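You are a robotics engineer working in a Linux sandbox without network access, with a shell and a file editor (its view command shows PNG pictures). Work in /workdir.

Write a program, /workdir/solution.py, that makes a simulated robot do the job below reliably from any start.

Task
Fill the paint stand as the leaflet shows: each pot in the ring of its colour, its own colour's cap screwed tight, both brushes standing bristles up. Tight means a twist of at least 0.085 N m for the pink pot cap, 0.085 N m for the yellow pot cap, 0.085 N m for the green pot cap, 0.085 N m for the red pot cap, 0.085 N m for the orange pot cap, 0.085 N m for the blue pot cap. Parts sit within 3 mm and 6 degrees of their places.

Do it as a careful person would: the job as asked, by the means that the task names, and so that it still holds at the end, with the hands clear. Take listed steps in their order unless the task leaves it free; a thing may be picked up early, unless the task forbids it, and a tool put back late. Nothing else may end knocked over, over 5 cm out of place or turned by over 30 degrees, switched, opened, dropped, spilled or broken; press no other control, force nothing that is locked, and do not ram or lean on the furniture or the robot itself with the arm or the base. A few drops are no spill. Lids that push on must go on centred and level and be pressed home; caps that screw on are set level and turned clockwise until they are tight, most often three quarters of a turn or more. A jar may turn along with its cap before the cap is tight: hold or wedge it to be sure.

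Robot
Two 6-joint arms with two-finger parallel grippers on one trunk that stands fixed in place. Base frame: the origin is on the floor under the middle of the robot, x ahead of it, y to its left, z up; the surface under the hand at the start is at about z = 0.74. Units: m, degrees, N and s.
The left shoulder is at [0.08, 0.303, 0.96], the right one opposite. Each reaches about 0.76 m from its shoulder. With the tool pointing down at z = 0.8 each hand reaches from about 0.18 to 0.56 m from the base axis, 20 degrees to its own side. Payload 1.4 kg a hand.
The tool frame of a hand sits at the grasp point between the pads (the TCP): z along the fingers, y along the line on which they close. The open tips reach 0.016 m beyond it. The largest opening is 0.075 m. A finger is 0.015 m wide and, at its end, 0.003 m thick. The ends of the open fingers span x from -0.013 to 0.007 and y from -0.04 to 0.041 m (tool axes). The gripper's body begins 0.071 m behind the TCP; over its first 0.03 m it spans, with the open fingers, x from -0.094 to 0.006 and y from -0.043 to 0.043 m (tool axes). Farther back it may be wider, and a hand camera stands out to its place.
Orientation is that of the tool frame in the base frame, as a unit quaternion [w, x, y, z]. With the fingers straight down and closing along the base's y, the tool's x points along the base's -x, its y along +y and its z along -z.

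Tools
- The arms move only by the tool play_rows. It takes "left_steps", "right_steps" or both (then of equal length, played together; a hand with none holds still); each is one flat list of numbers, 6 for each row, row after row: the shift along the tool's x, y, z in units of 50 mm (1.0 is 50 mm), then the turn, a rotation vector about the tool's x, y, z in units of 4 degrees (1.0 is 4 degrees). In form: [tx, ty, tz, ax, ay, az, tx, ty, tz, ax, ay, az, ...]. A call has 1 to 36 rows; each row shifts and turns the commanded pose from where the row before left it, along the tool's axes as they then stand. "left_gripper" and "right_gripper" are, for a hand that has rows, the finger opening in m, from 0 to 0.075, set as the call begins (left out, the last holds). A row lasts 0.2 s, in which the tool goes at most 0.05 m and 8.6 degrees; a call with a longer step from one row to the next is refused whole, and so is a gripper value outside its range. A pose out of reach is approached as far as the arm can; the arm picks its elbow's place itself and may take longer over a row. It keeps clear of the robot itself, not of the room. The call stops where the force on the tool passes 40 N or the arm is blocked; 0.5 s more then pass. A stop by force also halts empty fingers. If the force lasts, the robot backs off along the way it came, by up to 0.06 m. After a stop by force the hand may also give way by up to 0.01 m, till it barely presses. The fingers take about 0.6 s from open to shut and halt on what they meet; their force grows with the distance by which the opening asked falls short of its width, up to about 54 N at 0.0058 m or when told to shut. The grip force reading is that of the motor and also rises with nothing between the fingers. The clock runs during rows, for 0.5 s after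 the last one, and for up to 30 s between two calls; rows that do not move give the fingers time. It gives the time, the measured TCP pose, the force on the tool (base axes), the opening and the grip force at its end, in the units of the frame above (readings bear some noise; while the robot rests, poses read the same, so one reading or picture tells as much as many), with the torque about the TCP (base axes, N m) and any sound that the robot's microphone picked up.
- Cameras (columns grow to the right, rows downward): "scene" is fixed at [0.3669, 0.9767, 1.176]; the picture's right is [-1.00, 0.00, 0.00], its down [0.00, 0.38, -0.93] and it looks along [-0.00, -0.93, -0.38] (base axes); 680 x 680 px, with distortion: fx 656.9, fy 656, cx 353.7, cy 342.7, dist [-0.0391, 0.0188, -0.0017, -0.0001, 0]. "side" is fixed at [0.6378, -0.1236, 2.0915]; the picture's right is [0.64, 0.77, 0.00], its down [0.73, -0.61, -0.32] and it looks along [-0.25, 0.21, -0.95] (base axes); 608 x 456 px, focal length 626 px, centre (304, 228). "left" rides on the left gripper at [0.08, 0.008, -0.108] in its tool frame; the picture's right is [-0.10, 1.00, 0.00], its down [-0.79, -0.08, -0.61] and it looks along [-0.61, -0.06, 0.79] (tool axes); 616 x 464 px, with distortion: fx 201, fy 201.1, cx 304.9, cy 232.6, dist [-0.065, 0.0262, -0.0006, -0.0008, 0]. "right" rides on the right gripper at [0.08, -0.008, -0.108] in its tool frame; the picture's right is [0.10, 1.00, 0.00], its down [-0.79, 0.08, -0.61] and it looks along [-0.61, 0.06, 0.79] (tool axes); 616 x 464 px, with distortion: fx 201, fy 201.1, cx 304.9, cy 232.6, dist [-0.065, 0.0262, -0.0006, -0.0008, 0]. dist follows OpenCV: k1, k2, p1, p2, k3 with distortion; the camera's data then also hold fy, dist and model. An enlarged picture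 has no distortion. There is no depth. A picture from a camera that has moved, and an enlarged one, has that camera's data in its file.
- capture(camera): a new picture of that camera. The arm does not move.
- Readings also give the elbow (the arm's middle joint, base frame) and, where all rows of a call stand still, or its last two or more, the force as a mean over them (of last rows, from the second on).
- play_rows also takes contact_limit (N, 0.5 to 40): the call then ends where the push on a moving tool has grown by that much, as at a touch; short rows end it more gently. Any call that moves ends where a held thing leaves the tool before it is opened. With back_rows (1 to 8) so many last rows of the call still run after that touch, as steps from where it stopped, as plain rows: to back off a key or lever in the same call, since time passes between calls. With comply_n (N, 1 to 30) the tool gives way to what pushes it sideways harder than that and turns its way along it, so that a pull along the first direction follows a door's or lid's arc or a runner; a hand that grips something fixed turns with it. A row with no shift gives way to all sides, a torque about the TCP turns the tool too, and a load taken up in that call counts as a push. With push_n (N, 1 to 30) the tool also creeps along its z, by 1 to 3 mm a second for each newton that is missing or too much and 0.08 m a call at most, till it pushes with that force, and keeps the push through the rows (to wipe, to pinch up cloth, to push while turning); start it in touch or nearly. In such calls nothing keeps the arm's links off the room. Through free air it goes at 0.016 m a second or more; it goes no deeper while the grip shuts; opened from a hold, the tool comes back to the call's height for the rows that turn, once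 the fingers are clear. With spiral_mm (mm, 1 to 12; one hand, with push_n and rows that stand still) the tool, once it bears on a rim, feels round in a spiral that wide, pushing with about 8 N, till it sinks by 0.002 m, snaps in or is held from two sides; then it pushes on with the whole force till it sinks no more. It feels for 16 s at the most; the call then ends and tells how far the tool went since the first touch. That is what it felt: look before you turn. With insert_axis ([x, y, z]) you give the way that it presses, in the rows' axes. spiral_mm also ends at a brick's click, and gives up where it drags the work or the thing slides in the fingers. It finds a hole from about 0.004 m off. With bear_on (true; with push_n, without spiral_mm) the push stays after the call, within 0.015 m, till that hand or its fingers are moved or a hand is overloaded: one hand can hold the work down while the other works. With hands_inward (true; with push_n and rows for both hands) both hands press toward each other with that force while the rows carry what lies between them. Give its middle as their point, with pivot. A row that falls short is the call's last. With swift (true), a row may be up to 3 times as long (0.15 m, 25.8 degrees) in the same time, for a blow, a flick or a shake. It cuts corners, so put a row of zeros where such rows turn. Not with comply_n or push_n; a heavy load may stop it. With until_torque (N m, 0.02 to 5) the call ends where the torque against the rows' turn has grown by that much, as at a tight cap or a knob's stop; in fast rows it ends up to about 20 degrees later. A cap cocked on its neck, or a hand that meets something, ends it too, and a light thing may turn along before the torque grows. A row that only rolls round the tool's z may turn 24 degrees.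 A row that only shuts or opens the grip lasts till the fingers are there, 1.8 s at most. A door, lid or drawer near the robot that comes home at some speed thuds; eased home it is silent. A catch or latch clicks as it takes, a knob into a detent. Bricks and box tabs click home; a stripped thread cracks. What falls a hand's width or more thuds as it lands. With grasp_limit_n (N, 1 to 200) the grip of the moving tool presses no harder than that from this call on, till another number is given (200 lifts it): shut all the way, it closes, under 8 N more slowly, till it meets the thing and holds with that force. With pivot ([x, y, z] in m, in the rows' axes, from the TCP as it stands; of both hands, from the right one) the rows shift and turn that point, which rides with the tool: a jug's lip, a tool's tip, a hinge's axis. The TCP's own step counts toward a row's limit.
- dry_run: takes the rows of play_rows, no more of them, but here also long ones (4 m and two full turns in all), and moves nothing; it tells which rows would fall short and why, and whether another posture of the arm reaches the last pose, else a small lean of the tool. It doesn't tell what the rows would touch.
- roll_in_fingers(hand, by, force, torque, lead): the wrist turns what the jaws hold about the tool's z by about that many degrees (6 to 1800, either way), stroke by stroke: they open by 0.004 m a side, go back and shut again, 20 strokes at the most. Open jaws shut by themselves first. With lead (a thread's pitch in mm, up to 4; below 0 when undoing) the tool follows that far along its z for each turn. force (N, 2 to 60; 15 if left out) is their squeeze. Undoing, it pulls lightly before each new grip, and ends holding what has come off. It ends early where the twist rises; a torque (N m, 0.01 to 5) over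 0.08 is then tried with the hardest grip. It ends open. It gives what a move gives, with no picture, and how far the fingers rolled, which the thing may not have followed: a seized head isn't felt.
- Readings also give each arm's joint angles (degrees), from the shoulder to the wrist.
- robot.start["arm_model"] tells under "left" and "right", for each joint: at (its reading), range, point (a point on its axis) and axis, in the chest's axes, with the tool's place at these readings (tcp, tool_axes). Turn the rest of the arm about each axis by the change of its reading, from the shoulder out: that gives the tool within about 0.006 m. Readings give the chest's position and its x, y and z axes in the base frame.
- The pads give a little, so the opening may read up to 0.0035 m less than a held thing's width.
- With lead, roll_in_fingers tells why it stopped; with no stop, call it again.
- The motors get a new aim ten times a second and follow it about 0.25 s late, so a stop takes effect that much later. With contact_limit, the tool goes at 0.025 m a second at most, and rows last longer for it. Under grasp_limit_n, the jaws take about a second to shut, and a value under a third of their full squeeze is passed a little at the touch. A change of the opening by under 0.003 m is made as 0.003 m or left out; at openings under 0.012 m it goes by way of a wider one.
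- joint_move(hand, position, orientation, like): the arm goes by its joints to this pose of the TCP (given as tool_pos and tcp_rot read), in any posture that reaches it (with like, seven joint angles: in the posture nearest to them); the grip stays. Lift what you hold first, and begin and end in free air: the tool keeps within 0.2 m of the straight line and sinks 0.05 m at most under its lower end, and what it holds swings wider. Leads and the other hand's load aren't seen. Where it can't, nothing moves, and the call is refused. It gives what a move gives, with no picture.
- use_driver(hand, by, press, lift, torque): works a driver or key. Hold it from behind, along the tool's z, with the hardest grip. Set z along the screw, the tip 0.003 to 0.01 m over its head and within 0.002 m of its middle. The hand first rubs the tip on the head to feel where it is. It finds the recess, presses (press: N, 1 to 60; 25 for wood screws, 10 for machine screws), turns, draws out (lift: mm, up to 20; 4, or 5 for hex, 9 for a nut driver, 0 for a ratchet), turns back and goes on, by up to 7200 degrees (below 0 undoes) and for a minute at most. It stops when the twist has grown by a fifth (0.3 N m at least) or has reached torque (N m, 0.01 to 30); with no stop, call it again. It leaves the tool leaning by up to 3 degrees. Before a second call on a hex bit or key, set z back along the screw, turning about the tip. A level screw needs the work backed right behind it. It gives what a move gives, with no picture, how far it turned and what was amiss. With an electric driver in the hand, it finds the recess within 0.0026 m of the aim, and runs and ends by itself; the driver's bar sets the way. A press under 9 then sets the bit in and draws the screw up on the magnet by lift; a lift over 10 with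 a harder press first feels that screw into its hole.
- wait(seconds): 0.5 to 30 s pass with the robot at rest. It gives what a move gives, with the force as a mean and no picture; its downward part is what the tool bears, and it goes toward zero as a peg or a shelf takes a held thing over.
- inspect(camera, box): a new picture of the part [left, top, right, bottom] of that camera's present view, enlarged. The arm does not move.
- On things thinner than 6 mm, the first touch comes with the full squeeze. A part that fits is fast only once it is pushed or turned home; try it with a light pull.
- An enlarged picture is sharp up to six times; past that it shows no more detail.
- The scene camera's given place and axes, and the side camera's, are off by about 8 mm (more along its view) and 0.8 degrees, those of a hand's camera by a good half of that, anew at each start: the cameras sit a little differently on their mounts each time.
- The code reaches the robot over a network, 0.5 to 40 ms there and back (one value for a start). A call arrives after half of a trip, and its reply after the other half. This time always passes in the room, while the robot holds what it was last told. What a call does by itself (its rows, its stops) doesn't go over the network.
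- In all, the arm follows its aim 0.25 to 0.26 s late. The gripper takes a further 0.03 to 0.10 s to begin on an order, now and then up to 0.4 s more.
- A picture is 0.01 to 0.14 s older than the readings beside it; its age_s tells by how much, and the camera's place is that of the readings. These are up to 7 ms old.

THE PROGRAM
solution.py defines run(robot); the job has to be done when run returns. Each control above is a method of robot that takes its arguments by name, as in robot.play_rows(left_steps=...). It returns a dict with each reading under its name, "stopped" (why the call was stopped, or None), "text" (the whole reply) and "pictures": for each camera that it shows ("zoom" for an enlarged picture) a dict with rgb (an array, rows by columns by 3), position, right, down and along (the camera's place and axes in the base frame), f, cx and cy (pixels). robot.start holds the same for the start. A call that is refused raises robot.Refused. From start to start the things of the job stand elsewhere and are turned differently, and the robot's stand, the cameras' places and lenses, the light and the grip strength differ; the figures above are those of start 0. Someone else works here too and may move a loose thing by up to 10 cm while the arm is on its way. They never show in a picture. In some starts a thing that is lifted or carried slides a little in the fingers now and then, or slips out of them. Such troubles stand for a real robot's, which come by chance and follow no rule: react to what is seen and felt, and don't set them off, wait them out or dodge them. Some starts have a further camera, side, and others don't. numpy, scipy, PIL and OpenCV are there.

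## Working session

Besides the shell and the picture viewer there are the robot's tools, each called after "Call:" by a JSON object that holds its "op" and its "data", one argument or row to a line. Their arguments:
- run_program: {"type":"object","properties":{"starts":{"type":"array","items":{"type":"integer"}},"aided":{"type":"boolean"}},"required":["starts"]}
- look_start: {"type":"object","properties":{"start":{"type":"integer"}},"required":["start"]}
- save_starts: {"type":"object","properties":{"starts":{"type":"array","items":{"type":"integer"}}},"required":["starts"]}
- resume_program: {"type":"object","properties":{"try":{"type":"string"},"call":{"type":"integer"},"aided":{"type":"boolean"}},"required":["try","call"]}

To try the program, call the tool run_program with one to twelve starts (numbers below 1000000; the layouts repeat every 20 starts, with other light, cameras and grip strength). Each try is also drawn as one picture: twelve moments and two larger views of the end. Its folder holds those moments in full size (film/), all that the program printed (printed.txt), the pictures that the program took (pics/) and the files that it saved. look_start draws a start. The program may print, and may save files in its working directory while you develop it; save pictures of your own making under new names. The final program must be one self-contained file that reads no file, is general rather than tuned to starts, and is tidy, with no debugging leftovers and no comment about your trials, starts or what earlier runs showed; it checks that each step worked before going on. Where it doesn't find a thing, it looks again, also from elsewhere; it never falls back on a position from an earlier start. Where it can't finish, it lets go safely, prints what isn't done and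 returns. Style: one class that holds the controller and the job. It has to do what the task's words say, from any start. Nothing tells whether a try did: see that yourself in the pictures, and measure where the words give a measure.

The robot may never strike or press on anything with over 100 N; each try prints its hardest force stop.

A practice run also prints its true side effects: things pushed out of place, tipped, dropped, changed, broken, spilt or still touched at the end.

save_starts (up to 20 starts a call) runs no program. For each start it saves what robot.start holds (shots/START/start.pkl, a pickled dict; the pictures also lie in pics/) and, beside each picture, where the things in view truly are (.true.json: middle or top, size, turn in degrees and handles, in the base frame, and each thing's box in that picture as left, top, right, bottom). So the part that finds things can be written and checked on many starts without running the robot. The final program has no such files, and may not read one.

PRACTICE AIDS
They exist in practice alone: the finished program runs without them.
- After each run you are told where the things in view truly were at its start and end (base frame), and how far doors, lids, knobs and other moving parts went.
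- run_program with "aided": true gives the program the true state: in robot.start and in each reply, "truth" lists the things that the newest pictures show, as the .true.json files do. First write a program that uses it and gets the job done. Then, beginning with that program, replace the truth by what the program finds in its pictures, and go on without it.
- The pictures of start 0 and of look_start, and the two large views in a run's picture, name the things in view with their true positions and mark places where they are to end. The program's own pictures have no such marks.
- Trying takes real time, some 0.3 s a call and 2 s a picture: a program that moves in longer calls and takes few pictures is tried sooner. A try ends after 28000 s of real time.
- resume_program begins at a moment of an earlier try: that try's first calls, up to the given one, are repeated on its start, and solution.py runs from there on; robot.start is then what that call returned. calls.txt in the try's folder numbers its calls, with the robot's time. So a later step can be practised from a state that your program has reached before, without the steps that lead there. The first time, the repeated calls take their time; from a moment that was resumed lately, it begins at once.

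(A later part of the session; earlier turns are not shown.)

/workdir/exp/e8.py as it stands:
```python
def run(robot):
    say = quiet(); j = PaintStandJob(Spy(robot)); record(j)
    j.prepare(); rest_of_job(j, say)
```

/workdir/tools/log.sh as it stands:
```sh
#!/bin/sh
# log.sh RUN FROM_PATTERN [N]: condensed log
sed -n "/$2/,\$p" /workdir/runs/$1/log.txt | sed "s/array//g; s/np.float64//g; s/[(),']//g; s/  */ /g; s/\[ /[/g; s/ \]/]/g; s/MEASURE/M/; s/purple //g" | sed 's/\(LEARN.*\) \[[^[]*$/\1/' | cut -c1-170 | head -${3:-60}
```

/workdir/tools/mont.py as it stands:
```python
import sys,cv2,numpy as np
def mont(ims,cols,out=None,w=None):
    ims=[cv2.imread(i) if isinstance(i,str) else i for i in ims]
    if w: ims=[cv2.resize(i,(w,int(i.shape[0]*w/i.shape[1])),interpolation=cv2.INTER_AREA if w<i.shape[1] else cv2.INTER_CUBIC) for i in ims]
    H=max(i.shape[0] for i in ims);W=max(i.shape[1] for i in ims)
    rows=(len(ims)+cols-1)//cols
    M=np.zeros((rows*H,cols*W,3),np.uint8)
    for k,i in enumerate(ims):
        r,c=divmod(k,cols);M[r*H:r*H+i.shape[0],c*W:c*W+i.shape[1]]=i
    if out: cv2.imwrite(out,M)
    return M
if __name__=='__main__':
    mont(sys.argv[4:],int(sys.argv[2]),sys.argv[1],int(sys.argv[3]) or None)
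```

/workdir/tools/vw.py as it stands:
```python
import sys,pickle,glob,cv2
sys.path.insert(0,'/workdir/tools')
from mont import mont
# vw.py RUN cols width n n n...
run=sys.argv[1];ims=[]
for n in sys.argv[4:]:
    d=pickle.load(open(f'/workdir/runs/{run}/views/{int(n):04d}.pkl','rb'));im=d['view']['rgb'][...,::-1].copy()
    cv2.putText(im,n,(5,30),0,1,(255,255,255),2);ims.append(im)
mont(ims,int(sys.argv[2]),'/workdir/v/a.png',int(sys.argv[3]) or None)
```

Call:
{"op": "run_program", "data": {
  "starts": [1,5,11],
  "aided": true
}}

```text
start 1: the program ran to its end; ended at 1108 s after 696 calls; force stops 0; side effects: none; picture: runs/036_start1/film.png
truly, at the start (base frame, m): paint stand middle [0.54, 0.043, 0.757], turned -169.0 degrees; pink paint pot middle [0.61, 0.348, 0.763], turned -42.0 degrees; yellow paint pot middle [0.45, 0.353, 0.763], turned -142.0 degrees; green paint pot middle [0.522, 0.297, 0.763], turned -78.0 degrees; red paint pot middle [0.607, 0.258, 0.763], turned -17.0 degrees; orange paint pot middle [0.448, 0.263, 0.763], turned -117.0 degrees; blue paint pot middle [0.53, 0.35, 0.763], turned -92.0 degrees; chubby brush middle [0.531, -0.3, 0.762], turned -90.0 degrees; chubby brush middle [0.531, -0.346, 0.762], turned -90.0 degrees; pink pot cap middle [0.467, -0.251, 0.751], turned -130.0 degrees; yellow pot cap middle [0.619, -0.251, 0.751], turned -50.0 degrees; green pot cap middle [0.527, -0.197, 0.751], turned -110.0 degrees; red pot cap middle [0.451, -0.197, 0.751], turned -150.0 degrees; orange pot cap middle [0.543, -0.251, 0.751], turned -90.0 degrees; blue pot cap middle [0.603, -0.197, 0.751], turned -70.0 degrees; cap tray middle [0.535, -0.265, 0.75], turned -90.0 degrees
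truly, at the end (base frame, m): paint stand middle [0.54, 0.043, 0.757], turned -169.0 degrees; pink paint pot middle [0.609, 0.023, 0.779], turned 149.0 degrees; yellow paint pot middle [0.546, 0.01, 0.779], turned 75.0 degrees; green paint pot middle [0.484, -0.002, 0.779], turned 103.0 degrees; red paint pot middle [0.597, 0.089, 0.779], turned -134.0 degrees; orange paint pot middle [0.533, 0.077, 0.779], turned 126.0 degrees; blue paint pot middle [0.47, 0.065, 0.779], turned 137.0 degrees; chubby brush middle [0.666, 0.033, 0.815], turned 39.0 degrees; chubby brush middle [0.427, -0.014, 0.815], turned -32.0 degrees; pink pot cap middle [0.609, 0.023, 0.794], turned -161.0 degrees; yellow pot cap middle [0.546, 0.01, 0.794], turned -39.0 degrees; green pot cap middle [0.484, -0.002, 0.794], turned -114.0 degrees; red pot cap middle [0.597, 0.089, 0.794], turned -173.0 degrees; orange pot cap middle [0.533, 0.077, 0.794], turned -63.0 degrees; blue pot cap middle [0.47, 0.065, 0.794], turned -91.0 degrees; pot tray middle [0.529, 0.305, 0.747], turned -92.0 degrees
DONE 14 [(410, 'the fingers did not shut on the pink cap')]

start 5: the program ran to its end; ended at 230 s after 197 calls; force stops 0; side effects: none; picture: runs/036_start5/film.png
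truly, at the start (base frame, m): paint stand middle [0.571, -0.091, 0.757], turned 160.0 degrees; pink paint pot middle [0.583, 0.3, 0.763], turned -22.0 degrees; yellow paint pot middle [0.431, 0.25, 0.763], turned -122.0 degrees; green paint pot middle [0.553, 0.209, 0.763], turned 56.0 degrees; red paint pot middle [0.611, 0.215, 0.763], turned 3.0 degrees; orange paint pot middle [0.459, 0.165, 0.763], turned -97.0 degrees; blue paint pot middle [0.507, 0.275, 0.763], turned -72.0 degrees; chubby brush middle [0.51, -0.396, 0.762], turned -88.0 degrees; chubby brush middle [0.511, -0.442, 0.762], turned -88.0 degrees; pink pot cap middle [0.444, -0.349, 0.751], turned -128.0 degrees; yellow pot cap middle [0.596, -0.344, 0.751], turned -48.0 degrees; green pot cap middle [0.502, -0.293, 0.751], turned -108.0 degrees; red pot cap middle [0.426, -0.296, 0.751], turned -148.0 degrees; orange pot cap middle [0.52, -0.347, 0.751], turned -88.0 degrees; blue pot cap middle [0.578, -0.291, 0.751], turned -68.0 degrees; pot tray middle [0.521, 0.232, 0.747], turned -72.0 degrees
truly, at the end (base frame, m): paint stand middle [0.571, -0.091, 0.757], turned 160.0 degrees; pink paint pot middle [0.583, 0.3, 0.763], turned -22.0 degrees; yellow paint pot middle [0.431, 0.25, 0.763], turned -122.0 degrees; green paint pot middle [0.553, 0.209, 0.763], turned 56.0 degrees; red paint pot middle [0.611, 0.215, 0.763], turned 3.0 degrees; orange paint pot middle [0.459, 0.165, 0.763], turned -97.0 degrees; blue paint pot middle [0.507, 0.275, 0.763], turned -72.0 degrees; chubby brush middle [0.51, -0.396, 0.762], turned -88.0 degrees; chubby brush middle [0.511, -0.442, 0.762], turned -88.0 degrees; pink pot cap middle [0.444, -0.349, 0.751], turned -128.0 degrees; yellow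 pot cap middle [0.596, -0.344, 0.751], turned -48.0 degrees; green pot cap middle [0.502, -0.293, 0.751], turned -108.0 degrees; red pot cap middle [0.426, -0.296, 0.751], turned -148.0 degrees; orange pot cap middle [0.52, -0.347, 0.751], turned -88.0 degrees; blue pot cap middle [0.578, -0.291, 0.751], turned -68.0 degrees; pot tray middle [0.521, 0.232, 0.747], turned -72.0 degrees
DONE 0 [(116, 'the green pot is not where it was'), (131, 'the green pot is not where it was'), (148, 'the green pot is not seen well'), (152, 'the green pot is not where it was'), (167, 'the green pot is not where it was'), (182, 'the green pot is not where it was'), (197, 'the green pot is not seen well')]

start 11: the program ran to its end; ended at 975 s after 638 calls; force stops 0; side effects: none; picture: runs/036_start11/film.png
truly, at the start (base frame, m): paint stand middle [0.48, 0.017, 0.757], turned 161.0 degrees; pink paint pot middle [0.553, 0.371, 0.763], turned -36.0 degrees; yellow paint pot middle [0.394, 0.359, 0.763], turned -136.0 degrees; green paint pot middle [0.48, 0.275, 0.763], turned -61.0 degrees; red paint pot middle [0.56, 0.281, 0.763], turned -11.0 degrees; orange paint pot middle [0.401, 0.269, 0.763], turned -111.0 degrees; blue paint pot middle [0.473, 0.365, 0.763], turned -86.0 degrees; chubby brush middle [0.485, -0.304, 0.762], turned -85.0 degrees; chubby brush middle [0.489, -0.35, 0.762], turned -85.0 degrees; pink pot cap middle [0.417, -0.262, 0.751], turned -125.0 degrees; yellow pot cap middle [0.568, -0.247, 0.751], turned -45.0 degrees; green pot cap middle [0.471, -0.202, 0.751], turned -105.0 degrees; red pot cap middle [0.396, -0.209, 0.751], turned -145.0 degrees; orange pot cap middle [0.492, -0.254, 0.751], turned -85.0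 degrees; blue pot cap middle [0.547, -0.195, 0.751], turned -65.0 degrees; cap tray middle [0.486, -0.269, 0.75], turned -85.0 degrees
truly, at the end (base frame, m): paint stand middle [0.481, 0.017, 0.757], turned 161.0 degrees; pink paint pot middle [0.531, -0.036, 0.779], turned -173.0 degrees; yellow paint pot middle [0.47, -0.016, 0.779], turned 87.0 degrees; green paint pot middle [0.41, 0.005, 0.779], turned 170.0 degrees; red paint pot middle [0.552, 0.029, 0.779], turned -134.0 degrees; orange paint pot middle [0.492, 0.049, 0.779], turned 132.0 degrees; blue paint pot middle [0.431, 0.069, 0.779], turned 138.0 degrees; chubby brush middle [0.485, -0.304, 0.762], turned -85.0 degrees; chubby brush middle [0.354, 0.023, 0.815], turned 38.0 degrees; pink pot cap middle [0.531, -0.036, 0.794], turned -124.0 degrees; yellow pot cap middle [0.47, -0.016, 0.794], turned -24.0 degrees; green pot cap middle [0.41, 0.005, 0.794], turned -98.0 degrees; red pot cap middle [0.552, 0.029, 0.794], turned -171.0 degrees; orange pot cap middle [0.492, 0.049, 0.794], turned -86.0 degrees; blue pot cap middle [0.431, 0.069, 0.794], turned -87.0 degrees; pot tray middle [0.477, 0.32, 0.747], turned -86.0 degrees
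DONE 12 [(634, 'the purple brush does not stand in its place'), (638, 'the purple brush is not seen well'), (638, 'no hand can bring the purple brush to its place'), (638, 'no hand can bring the purple brush to its place'), (638, 'no hand can bring the purple brush to its place'), (638, 'no hand can bring the purple brush to its place'), (638, 'no hand can bring the purple brush to its place')]
```

```bash
cd /workdir
tools/log.sh 036_start5 'STAND' 48 | cut -c1-130; echo; tools/log.sh 036_start11 '== purple' 34 | cut -c1-130
```

```text
STAND left 0.96640813 [0.605 -0.13 2.7925]
STAND left 1.155908 [0.5875 -0.13 2.7925]
STAND left 0.71573627 [0.57 -0.1875 0.0698]
STAND left 0.7497254 [0.66 0.38 5.3058]
STAND left 1.3436741 [0.5875 -0.1325 2.7925]
STAND left 1.4257729 [0.575 -0.115 2.7925]
STAND left 0.443309 [0.5725 0.265 3.8397]
STAND left 0.9107512 [0.55 -0.1 2.7925]
STAND right 0.59355146 [0.68 0.365 5.7945]
STAND right 2.5826404 [0.58 -0.085 2.7925]
STAND right 2.1697092 [0.5725 -0.085 2.7925]
STAND right 1.0668944 [0.5725 -0.0875 2.7227]
STAND right 3.2486167 [0.58 -0.085 2.7925]
SIGHT 46 LEARN right 1 [1.41 0.07 -1.24] [3.6 -3.3 5.6] 0.9
SIGHT 48 LEARN right 1 [0.15 -0.49 -0.1] [-4.3 -0.6 0.7] 10.4
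SIGHT 50 LEARN right 1 [0.65 -0.33 -0.72] [1.7 -0.2 0.1] 6.8
SIGHT 52 LEARN right 1 [0.09 -0.27 -0.17] [-1.6 0.4 2.2] 3.3
SIGHT 54 LEARN right 1 [0.2 0.13 -0.26] [0.7 -1.7 -0.1] 7.2
SIGHT 56 LEARN right 1 [-0.15 -0.37 0.11] [-2.9 1. -0.4] 10.0
SIGHT 59 LEARN left 1 [1.96 2.05 2.35] [5.1 -9.7 1.] 5.6
SIGHT 61 LEARN left 1 [-0.97 -0.17 0.08] [0.4 0.1 -0.9] 4.6
SIGHT 63 LEARN left 1 [0.35 -0.03 0.17] [1. 0.3 1.3] 3.6
SIGHT 65 LEARN left 1 [0.14 -0.03 0.23] [2.9 -1.8 -0.2] 14.6
SIGHT 67 LEARN left 1 [-0.11 0.02 0.04] [-2.9 -0.8 0.1] 10.9
NOTICE 69 left []
NOTICE 70 left []
NOTICE 71 left []
NOTICE 73 left [yellow pot pink pot orange pot]
NOTICE 74 left []
NOTICE 75 left [yellow pot orange pot red pot]
NOTICE 77 left [orange pot]
NOTICE 78 left [green pot yellow pot pink pot blue pot orange pot red pot]
NOTICE 81 right []
NOTICE 82 right []
NOTICE 83 right []
NOTICE 85 right [orange cap red cap]
NOTICE 86 right []
NOTICE 87 right [yellow cap orange cap red cap]
NOTICE 89 right []
NOTICE 90 right []
NOTICE 91 right [green cap blue cap]
NOTICE 93 right []
NOTICE 94 right []
NOTICE 95 right [red cap]
NOTICE 97 right [yellow cap]
NOTICE 98 right []
NOTICE 99 right [yellow cap]
NOTICE 101 right []

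===== brush
ROUTE brush 11.7 right 0.045 85 6 [0.098 0.7853981633974483]
NOTICE 602 right [brush brush]
M 603 brush 10 10 6 [-1.9 -0.4 0.7] 1.0
M 605 brush 10 10 6 [1.1 0.9 -2.3] 0.5
AT 606 [0.9 -0.4 -2.6]
CLASP 607 brush 0.0133
M 609 brush 3 3 3 [-1.7 -0.2 -1.9] 2.2
MEET 0.03766564026738944 [0.355 0.0006 1.0067] [-0.477 0.3036 0.8248] [1.5934 -1.5494]
M 611 brush 3 3 3 [-0.9 0. 1.9] 1.9
M 614 brush 10 10 6 [1.4 0.4 0.1] 1.1
M 616 brush 10 10 6 [-0.4 0.9 0.7] 0.5
AT 617 [2.3 -1.9 2.3]
CLASP 618 brush 0.0119
M 622 brush 3 3 3 [0.1 0.4 0.4] 0.3
SIGHT 624 LEARN left 0 [0.05 -0.09 0.25] [0.3 0.2 -0.3] 3.4
M 625 brush 3 3 3 [1.2 -1.4 -2.1] 4.1
SIGHT 627 LEARN left 0 [0.1 -0.35 0.24] [-1.5 -0.2 0.4] 9.4
M 628 brush 3 3 3 [-0.1 0.1 -0.3] 1.0
INSERT 629 [0.4 -0.8 13.9]
SEATED 630 [3.9 -6.6 6.]
SIGHT 633 LEARN left 0 [0.1 0.02 0.2] [0.6 -0.7 -0.] 2.0
M 634 brush 2 2 1 None
M 634 brush 2 2 1 None
Setback: the brush does not stand in its place
ROUTE brush 5.0 left 0.098 45 -43 []
NOTICE 637 left [brush]
M 638 brush 10 10 6 None
M 638 brush 10 10 6 None
Setback: the brush is not seen well
Setback: no hand can bring the brush to its place
Setback: no hand can bring the brush to its place
Setback: no hand can bring the brush to its place
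Setback: no hand can bring the brush to its place
```

```bash
cd /workdir && tools/log.sh 036_start5 '== green' 14 | cut -c1-130; python3 tools/vw.py 036_start5 4 320 $(ls runs/036_start5/views | sed 's/.pkl//; s/^0*//' | awk '$1==41||$1==45||$1==115||$1==148'); cp v/a.png v/b.png; python3 tools/vw.py 036_start11 4 320 625 628 633 634; python3 tools/mont.py v/c.png 1 1280 v/b.png v/a.png
```

```text
===== green pot
ROUTE green pot 3.3 left 0.024 35 -11 []
NOTICE 115 left []
NOTICE 116 left [pink pot orange pot red pot]
Setback: the green pot is not where it was
NOTICE 118 left [yellow pot]
NOTICE 119 left []
NOTICE 120 left [yellow pot]
NOTICE 122 left [yellow pot pink pot orange pot]
NOTICE 123 left []
NOTICE 124 left [yellow pot orange pot red pot]
NOTICE 126 left [orange pot]
NOTICE 127 left [green pot yellow pot pink pot blue pot orange pot red pot]
ROUTE green pot 3.3 left 0.024 35 -10 []
```

View /workdir/v/c.png

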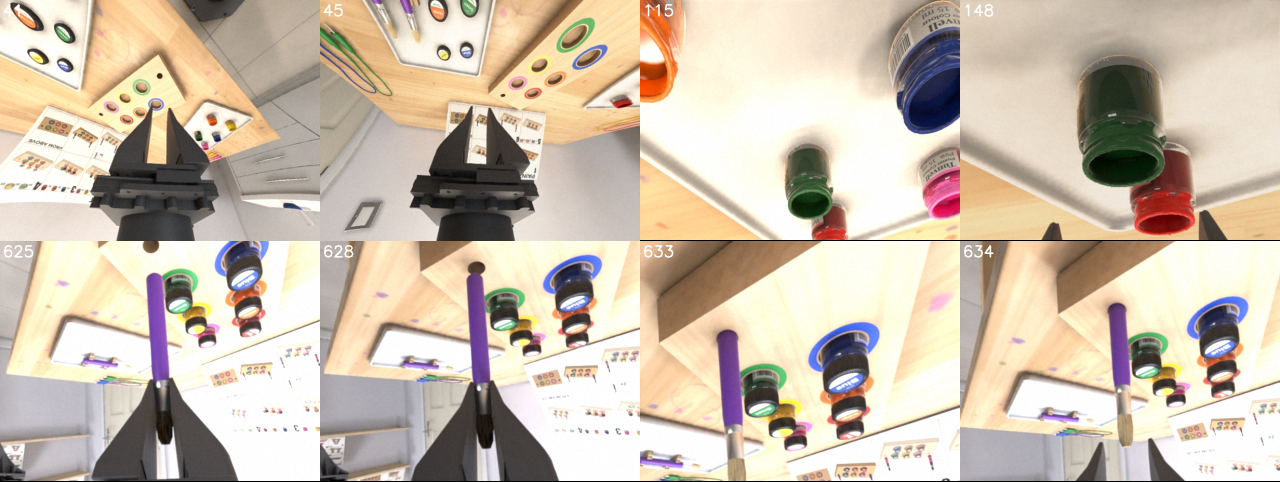

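```bash
cd /workdir && wc -l src/*.py tools/* exp/e8.py && cat src/10_geometry.py
```

```text
    246 src/10_geometry.py
    213 src/20_vision.py
    142 src/30_parts.py
    324 src/40_control.py
    139 src/50_plan.py
    266 src/60_job.py
      0 tools/__pycache__
      7 tools/build.sh
     31 tools/data.py
     80 tools/dev.py
     39 tools/kin.py
     18 tools/lay.py
     61 tools/lib0.py
      3 tools/log.sh
     13 tools/mont.py
     39 tools/offplan.py
      7 tools/ov.py
      3 tools/res.sh
   1410 tools/sol.py
     29 tools/t.py
     14 tools/t2.py
     11 tools/t3.py
     25 tools/t4.py
      9 tools/t5.py
     10 tools/t6.py
     21 tools/t7.py
      8 tools/t8.py
     14 tools/t9.py
     68 tools/vis0.py
      9 tools/vw.py
      3 exp/e8.py
   3262 totalwc: tools/__pycache__: Is a directory
```

```bash
cd /workdir && cat src/20_vision.py src/30_parts.py
```

```text
# ---------------------------------------------------------------- pictures

def make_view(picture, p, R, cast):
    """A picture with its lens, its colour cast and the best known place and axes of its camera."""
    return SimpleNamespace(rgb=picture["rgb"].astype(np.float32), p=p, R=R, cast=cast,
                           f=np.array([picture["f"], picture.get("fy", picture["f"])]),
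                           centre=np.array([picture["cx"], picture["cy"]]) - 0.5,
                           dist=np.array(picture.get("dist", np.zeros(5)))[:4])


def pixels(view, points):
    """Pixels of points that are given in the camera's frame."""
    depth = np.maximum(points[..., 2], 1e-3)
    x, y = np.clip(points[..., 0] / depth, -4, 4), np.clip(points[..., 1] / depth, -4, 4)
    k1, k2, p1, p2 = view.dist
    r2 = x * x + y * y
    gain = 1 + k1 * r2 + k2 * r2 * r2
    return np.stack([x * gain + 2 * p1 * x * y + p2 * (r2 + 2 * x * x),
                     y * gain + p1 * (r2 + 2 * y * y) + 2 * p2 * x * y], -1) * view.f + view.centre


def project(view, points):
    return pixels(view, (points - view.p) @ view.R)


def sample(view, uv):
    """The colours at these pixels; black outside the picture."""
    grid = uv.astype(np.float32).reshape(-1, uv.shape[-2], 2)
    return cv2.remap(view.rgb, grid, None, cv2.INTER_LINEAR).reshape(*uv.shape[:-1], 3)


def chroma(rgb):
    """Red and blue over green, as logarithms: brightness drops out, a colour cast is a shift."""
    level = np.log(rgb + 8.0)
    return np.stack([level[..., 0] - level[..., 1], level[..., 2] - level[..., 1]], -1)


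def wood_chroma(view):
    rgb = view.rgb[::4, ::4].reshape(-1, 3)
    tints, wood = chroma(rgb[(rgb[:, 1] > 60) & (rgb[:, 0] < 250)]), WOOD
    for radius in (0.2, 0.12, 0.08):
        near = tints[norm(tints - wood) < radius]
        if len(near) > 100:
            wood = np.median(near, 0)
    return wood


def along_hue(tints, degrees):
    """How far tints go along a hue, and how far they lie beside it."""
    c, s = np.cos(degrees * DEG), np.sin(degrees * DEG)
    return tints @ [c, s], np.abs(tints @ [-s, c])


def circle(count):
    angles = np.arange(count) * 2 * np.pi / count
    return np.stack([np.cos(angles), np.sin(angles), np.zeros(count)], 1)


def find_edges(view, uv, normals, reach, gap, fits):
    """Looks along each normal for the sharpest step whose two sides pass fits(before, after).

    reach and gap are in pixels. Gives each step's distance from uv, NaN where there is none."""
    count, index = len(uv), np.arange(61)[None]
    half = np.broadcast_to(reach + gap, count)[:, None]
    spacing = half / 30
    colours = sample(view, uv[:, None] + ((index - 30) * spacing)[..., None] * normals[:, None])
    side = np.maximum(np.round(np.broadcast_to(gap, count)[:, None] / spacing).astype(int), 1)
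    rows = np.arange(count)[:, None]
    before, after = colours[rows, np.clip(index - side, 0, 60)], colours[rows, np.clip(index + side, 0, 60)]
    valid = fits(before, after) & (index >= side) & (index <= 60 - side)
    valid &= (before.max(-1) > 0) & (after.max(-1) > 0)
    strength = norm(gaussian_filter1d(colours, 1.5, axis=1, order=1)) * valid
    best = strength.argmax(1)[:, None]
    a, b = before[rows, best], after[rows, best]
    share = ((colours - b) * (a - b)).sum(-1) / (((a - b) ** 2).sum(-1) + 1)
    offset = best - side - 30.5 + (share * (np.abs(index - best) <= side)).sum(1, keepdims=True)
    return np.where(strength.max(1) > 0, (offset * spacing)[:, 0], np.nan)


def outline_normals(view, points, tangents, outward):
    """Pixels of outline points (camera frame), their outward normals and the pixels per metre."""
    uv = pixels(view, points)
    along = pixels(view, points + 1e-4 * tangents) - uv
    normals = unit(np.stack([along[:, 1], -along[:, 0]], 1))
    scale = (normals * (pixels(view, points + 1e-4 * outward) - uv)).sum(1) / 1e-4
    return uv, normals * np.sign(scale)[:, None], np.abs(scale)


def ring_mask(rgb, wood, colour):
    along, beside = along_hue(chroma(rgb) - wood, RING_HUE[colour])
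    return (along > (0.45 if colour == "blue" else 0.28)) & (beside < 0.45 * along) & (rgb.max(-1) > 45)


def ring_scores(rgb, wood, colour, step):
    """For a picture of the stand's plane: how much each place looks like that ring's middle."""
    size = int(0.03 / step)
    radius = np.hypot(*np.mgrid[-size:size + 1, -size:size + 1]) * step
    band = (radius > RING_INNER) & (radius < RING_OUTER)
    rest = (radius < RING_INNER - 3 * MM) | ((radius > RING_OUTER + 2 * MM) & (radius < 0.03))
    kernel = (band / band.sum() - rest / rest.sum()).astype(np.float32)
    mask = ring_mask(rgb, wood, colour).astype(np.float32)
    return cv2.filter2D(mask, -1, kernel, borderType=cv2.BORDER_CONSTANT)


def spot_stand(view):
    """The stand's rough place (x, y, turn) and how well its rings match, from any view."""
    step = 2.5 * MM
    xs, ys = np.arange(0.15, 0.85, step), np.arange(-0.4, 0.45, step)
    grid = np.stack([*np.meshgrid(xs, ys), np.full((len(ys), len(xs)), STAND_Z)], -1)
    rgb, wood = sample(view, project(view, grid)), wood_chroma(view)
    scores = {colour: cv2.dilate(np.maximum(ring_scores(rgb, wood, colour, step), 0), np.ones((5, 5)))
              for colour in WELLS}
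    best = (0.0, None)
    for turn in np.arange(0, 360, 4) * DEG:
        total = 0
        for colour, well in WELLS.items():
            shift = np.c_[np.eye(2), -rot_z(turn)[:2, :2] @ well / step]
            total = total + cv2.warpAffine(scores[colour], shift, (len(xs), len(ys)))
        total = cv2.GaussianBlur(total, (0, 0), 1.5)
        row, column = np.unravel_index(total.argmax(), total.shape)
        if total[row, column] > best[0]:
            best = (total[row, column], np.array([xs[column], ys[row], turn]))
    return best


def match_rings(view, R, t, wood):
    """Shifts the stand's pose in the camera's frame till the rings lie on their colours."""
    step = 2 * MM
    x, y = np.meshgrid(np.arange(-70, 71) * step, np.arange(-55, 56) * step)
    grid = np.stack([x, y, 0 * x], -1)
    uv = pixels(view, grid @ R.T + t)
    rgb, model, seen = sample(view, uv), [], []
    for colour, (wx, wy) in WELLS.items():
        scores = ring_scores(rgb, wood, colour, step) * (np.hypot(x - wx, y - wy) < 0.035)
        peak = np.unravel_index(scores.argmax(), scores.shape)
        if scores[peak] > 0.25:
            model.append([wx, wy, 0])
            seen.append(uv[peak])
    if len(model) < 2:
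        return R, t

    def misses(d):
        off = pixels(view, model @ (rot(d[:3]) @ R).T + t + d[3:]) - seen
        return np.r_[off.ravel() * 150 / view.f[0], d[:3] / 0.04, d[3:] / 0.01]

    d = least_squares(misses, np.zeros(6), loss="soft_l1").x
    return rot(d[:3]) @ R, t + d[3:]


def ring_edges(view, R, t, reach, wood):
    """Points of the rings' and holes' edges: in the stand's frame, in the picture, and their normals."""
    spokes, found = circle(48), []
    edges = [(colour, well, *edge) for colour, well in WELLS.items()
             for edge in ((RING_OUTER, 1, 2 * MM), (RING_INNER, -1, MM))]
    for colour, middle, radius, sign, gap in edges + [(None, hole, HOLE_RADIUS, 1, MM) for hole in BRUSH_HOLES]:
        def fits(within, beyond):
            bare = (norm(chroma(beyond) - wood) < 0.27) & (beyond.min(-1) > 25)
            if colour:
                return bare & ring_mask(within, wood, colour) & (beyond.sum(-1) > 0.8 * within.sum(-1))
            return bare & (within.sum(-1) < 0.7 * beyond.sum(-1)) & (within[..., 2] < within[..., 1] + 3)

        model = np.r_[middle, 0] + radius * spokes
        points = model @ R.T + t
        uv, normals, scale = outline_normals(view, points, np.cross(UP, spokes) @ R.T, sign * spokes @ R.T)
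        offset = find_edges(view, uv, normals, np.clip(reach * scale, 2, 40), np.clip(gap * scale, 1.2, 4), fits)
        keep = ~np.isnan(offset) & (points[:, 2] > 0.02) & (scale > 330)
        found.append(np.c_[model, uv + (offset[:, None] + 0.35) * normals, normals][keep])
    return np.vstack(found)


def fit_stand(view, place, axes, rough):
    """The stand's pose in the camera's frame, with the fit's information matrix, or None."""
    R, t, wood = view.R.T @ axes, view.R.T @ (place - view.p), wood_chroma(view)
    if rough:
        R, t = match_rings(view, R, t, wood)
    for reach, scale in ((4 * MM, 2.0), (2 * MM, 1.0), (MM, 0.5)):
        edges = ring_edges(view, R, t, reach, wood)
        if len(edges) < 28:
            return None

        def misses(d):
            off = pixels(view, edges[:, :3] @ (rot(d[:3]) @ R).T + t + d[3:]) - edges[:, 3:5]
            return np.r_[(off * edges[:, 5:]).sum(1), d[:3] / 0.05, d[3:] / 0.02]

        fit = least_squares(misses, np.zeros(6), loss="cauchy", f_scale=scale, x_scale=[1, 1, 1, 0.1, 0.1, 0.1])
        R, t = rot(fit.x[:3]) @ R, t + fit.x[3:]
    good = np.abs(fit.fun[:-6]) < 0.8
    if good.sum() < 28 or good.mean() < 0.55:
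        return None
    return R, t, fit.jac.T @ fit.jac


def find_tip(view, guess, ahead):
    """The pixel of a fingertip's end near the guess; ahead is the way that the finger points."""
    size = int(view.f[0] * 0.1)
    across = np.array([-ahead[1], ahead[0]])
    a, b = np.mgrid[-size:size + 1, -size:size + 1]
    rgb = cv2.GaussianBlur(sample(view, guess - a[..., None] * ahead + b[..., None] * across), (0, 0), 0.8)
    level = rgb.max(-1)
    dark = np.percentile(level[-size // 3:], 10)
    light = np.percentile(level[:size], 70)
    mask = cv2.morphologyEx((level < dark + 0.4 * (light - dark)).astype(np.uint8), cv2.MORPH_OPEN, np.ones((5, 5)))
    labels = cv2.connectedComponents(mask)[1]
    if light < 2 * dark or not labels[-1].any():
        return None
    finger = labels == np.bincount(labels[-1][labels[-1] > 0]).argmax()
    top, millimetre = finger.any(1).argmax(), view.f[0] / 145
    columns = np.nonzero(finger[top + 1:top + int(1.5 * millimetre)])[1]
    if top == 0 or not len(columns) or np.ptp(columns) > 6 * millimetre:
        return None
    return guess + (size - top + 0.5) * ahead + (columns.mean() - size) * across



def paint_mask(rgb, cast, colour, strength=1.0):
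    (low, high, least), tints = PAINTS[colour], chroma(rgb) - cast
    hue = np.arctan2(tints[..., 1], tints[..., 0]) / DEG
    return (hue > low) & (hue < high) & (norm(tints) > least * strength)


def plan_view(view, height, centre, half, step):
    """The picture laid flat on a level plane: the plane's points and their colours."""
    offsets = np.arange(-half, half, step)
    x, y = np.meshgrid(centre[0] + offsets, centre[1] + offsets)
    grid = np.stack([x, y, np.full_like(x, height)], -1)
    ahead = ((grid - view.p) @ view.R)[..., 2:] > 0.02
    return grid, sample(view, project(view, grid)) * ahead


def ring_mean(mask, inner, outer, step, weight=None):
    """For each pixel, the mean of a mask over a ring round it; weight is a function of the direction."""
    size = int(outer / step) + 1
    y, x = np.mgrid[-size:size + 1, -size:size + 1] * step
    band = (np.hypot(x, y) >= inner) & (np.hypot(x, y) <= outer)
    kernel = band / band.sum() * (weight(np.arctan2(y, x)) if weight else 1)
    return cv2.filter2D(mask.astype(np.float32), -1, kernel.astype(np.float32), borderType=cv2.BORDER_CONSTANT)


def spot_upright(view, kind, colours, floor, centre, half):
    """For each colour, the best match for a pot or cap that stands at this height: score and foot."""
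    step = 1.25 * MM
    grid, rgb = plan_view(view, floor + LENGTH[kind], centre, half + 0.02, step)
    away, whole = unit((grid - view.p)[..., :2]), ring_mean(rgb.max(-1) > 0, 0, 0.018, step) > 0.97
    level, plain = rgb.max(-1) / np.percentile(view.rgb[::4, ::4].max(-1), 80), norm(chroma(rgb) - view.cast) < 0.5
    black, glare, found = plain & (level < 0.45), plain & (level > 0.3), {}
    for colour in colours:
        paint = paint_mask(rgb, view.cast, colour, 1.5 if kind == "pot" else 0.9)
        if kind == "pot":
            # The mouth is all paint, or glare within paint; beyond it and beside it there is none.
            mouth = (ring_mean(paint, 0.0095, 0.0135, step) + ring_mean(paint | glare, 0, 0.0095, step)) / 2
            beyond = [ring_mean(paint, 0.016, 0.02, step, weight) for weight in (None, np.cos, np.sin)]
            score = mouth - beyond[0] - beyond[1] * away[..., 0] - beyond[2] * away[..., 1]
        else:
            # A coloured and white label in a black rim.
            label = np.minimum(ring_mean(paint, 0, 0.0115, step) / 0.35, 1) * ring_mean(~black, 0, 0.0105, step)
            score = label * ring_mean(black, 0.0128, 0.015, step)
        peak = np.unravel_index((score * whole).argmax(), score.shape)
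        found[colour] = (score[peak] * whole[peak], grid[peak] - LENGTH[kind] * UP)
    return found


def spot_brushes(view, height, centre, half):
    """The foot and axis of each brush that lies at this height."""
    step = 1.25 * MM
    grid, rgb = plan_view(view, height, centre, half, step)
    mask = cv2.morphologyEx(paint_mask(rgb, view.cast, "purple").astype(np.uint8), cv2.MORPH_OPEN, np.ones((3, 3)))
    count, labels = cv2.connectedComponents(mask)
    found = []
    for label in range(1, count):
        points = grid[labels == label]
        if not 700 < len(points) * (step / MM) ** 2 < 2500:
            continue
        middle = points.mean(0)
        axis, across = np.linalg.svd(points - middle, full_matrices=False)[2][:2]
        along = (points - middle) @ axis
        if not 0.07 < np.ptp(along) < 0.11 or np.ptp((points - middle) @ across) > 0.03:
            continue

        def stands_out(sign):
            line = middle + np.outer(sign * np.linspace(0.055, 0.085, 12), axis)
            strips = np.log(sample(view, project(view, line + np.array([-0.013, 0, 0.013])[:, None, None] * across)) + 8)
            return np.minimum(norm(strips[1] - strips[0]), norm(strips[1] - strips[2])).mean()

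        axis = axis * max((1, -1), key=stands_out)
        found.append((middle - 0.044 * axis, axis))
    return found


def outline(kind, foot, axis):
    """A part's lines as seen from the origin: its frame, then rows of (point, tangent, outward, line)."""
    toward = unit(axis * (foot @ axis) - foot)
    frame = np.c_[toward, np.cross(axis, toward), axis]
    radius, low, high = np.array(SIDES[kind]) * MM
    grazing = np.arccos(min(radius / (-foot @ toward), 0.95))
    rows = []
    for index, (r, height, half) in enumerate(CIRCLES[kind]):
        spokes = circle(56)
        near = spokes[:, 0] > np.cos(grazing)
        spokes = spokes[{"whole": near | ~near, "far": ~near}.get(half, near)]
        outward = spokes * (half != "band") + UP * {"whole": 0, "near": -1}.get(half, 1)
        rows.append(np.c_[(r * spokes + height * UP) * MM, np.cross(UP, spokes), unit(outward), np.full(len(spokes), index)])
    for side in (facing(grazing), facing(-grazing)):
        rows.append([np.r_[radius * side + height * UP, UP, side, -1]
                     for height in np.linspace(low, high, int((high - low) / (2 * MM)) + 2)])
    return frame, np.vstack(rows)


def edge_test(view, kind, colour, lines):
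    """Tells from the colours inside and outside whether a step is one of these lines of a part."""
    def fits(inside, outside):
        first = (lines == 0)[:, None]
        if kind == "cap":
            ratio = (inside.max(-1) + 6) / (outside.max(-1) + 6)
            plain = norm(chroma(inside) - view.cast) < 0.5
            return np.where(first, (ratio > 1.3) & (norm(chroma(outside) - view.cast) < 0.5), plain & (ratio < 0.65))
        painted = paint_mask(inside, view.cast, colour) & ~paint_mask(outside, view.cast, colour)
        return painted if kind == "brush" else np.where(first, painted, norm(inside - outside) > 10)
    return fits


def fit_part(view, kind, colour, foot, axis, slack, lean, reach=3 * MM):
    """Matches a part's lines with a picture, from a guess. Gives its foot and axis, or None.

    slack is how far the foot may be off along the base's axes, lean how far the axis may be."""
    guess, upright = (foot - view.p) @ view.R, axis @ view.R
    d, sideways = np.zeros(5), outline(kind, guess, upright)[0][:, :2]
    for reach, scale in ((reach, 0.8 * MM), (1.5 * MM, 0.3 * MM), (0.8 * MM, 0.15 * MM)):
        turn = rot(sideways @ d[3:])
        frame, rows = outline(kind, guess + d[:3], turn @ upright)
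        points, tangents, outward = (rows[:, first:first + 3] @ frame.T for first in (0, 3, 6))
        uv, normals, density = outline_normals(view, guess + d[:3] + points, tangents, outward)
        sharpness = view.f[0] / norm(guess + d[:3] + points)
        gap = np.clip(0.7 * MM * np.maximum(density, 0.4 * sharpness), 1.2, 5)
        offset = find_edges(view, uv, normals, np.maximum(reach * sharpness, 1.5), gap, edge_test(view, kind, colour, rows[:, 9]))
        seen = ~np.isnan(offset)
        if seen.sum() < 15:
            return None
        model, found = points[seen] @ turn, (uv + offset[:, None] * normals)[seen]

        def misses(d):
            off = pixels(view, guess + d[:3] + model @ rot(sideways @ d[3:]).T) - found
            return (off * normals[seen]).sum(1) / sharpness[seen]

        def costs(d):
            relative = misses(d) / scale
            return np.r_[0.35 * np.sign(relative) * np.sqrt(np.log1p(relative ** 2)), view.R @ d[:3] / slack, d[3:] / lean]

        d = least_squares(costs, d, x_scale=[MM, MM, MM, DEG, DEG]).x
    good = np.zeros(len(rows), bool)
    good[seen] = np.abs(misses(d)) < np.maximum(0.35 * MM, 0.8 / sharpness[seen])
    view.dbg = (rows, uv, normals, offset, sharpness, good, seen, misses(d))  #DBG
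    if good[rows[:, 9] == (-1 if kind == "brush" else 0)].mean() < 0.45:
        return None
    return view.p + view.R @ (guess + d[:3]), view.R @ rot(sideways @ d[3:]) @ upright
```

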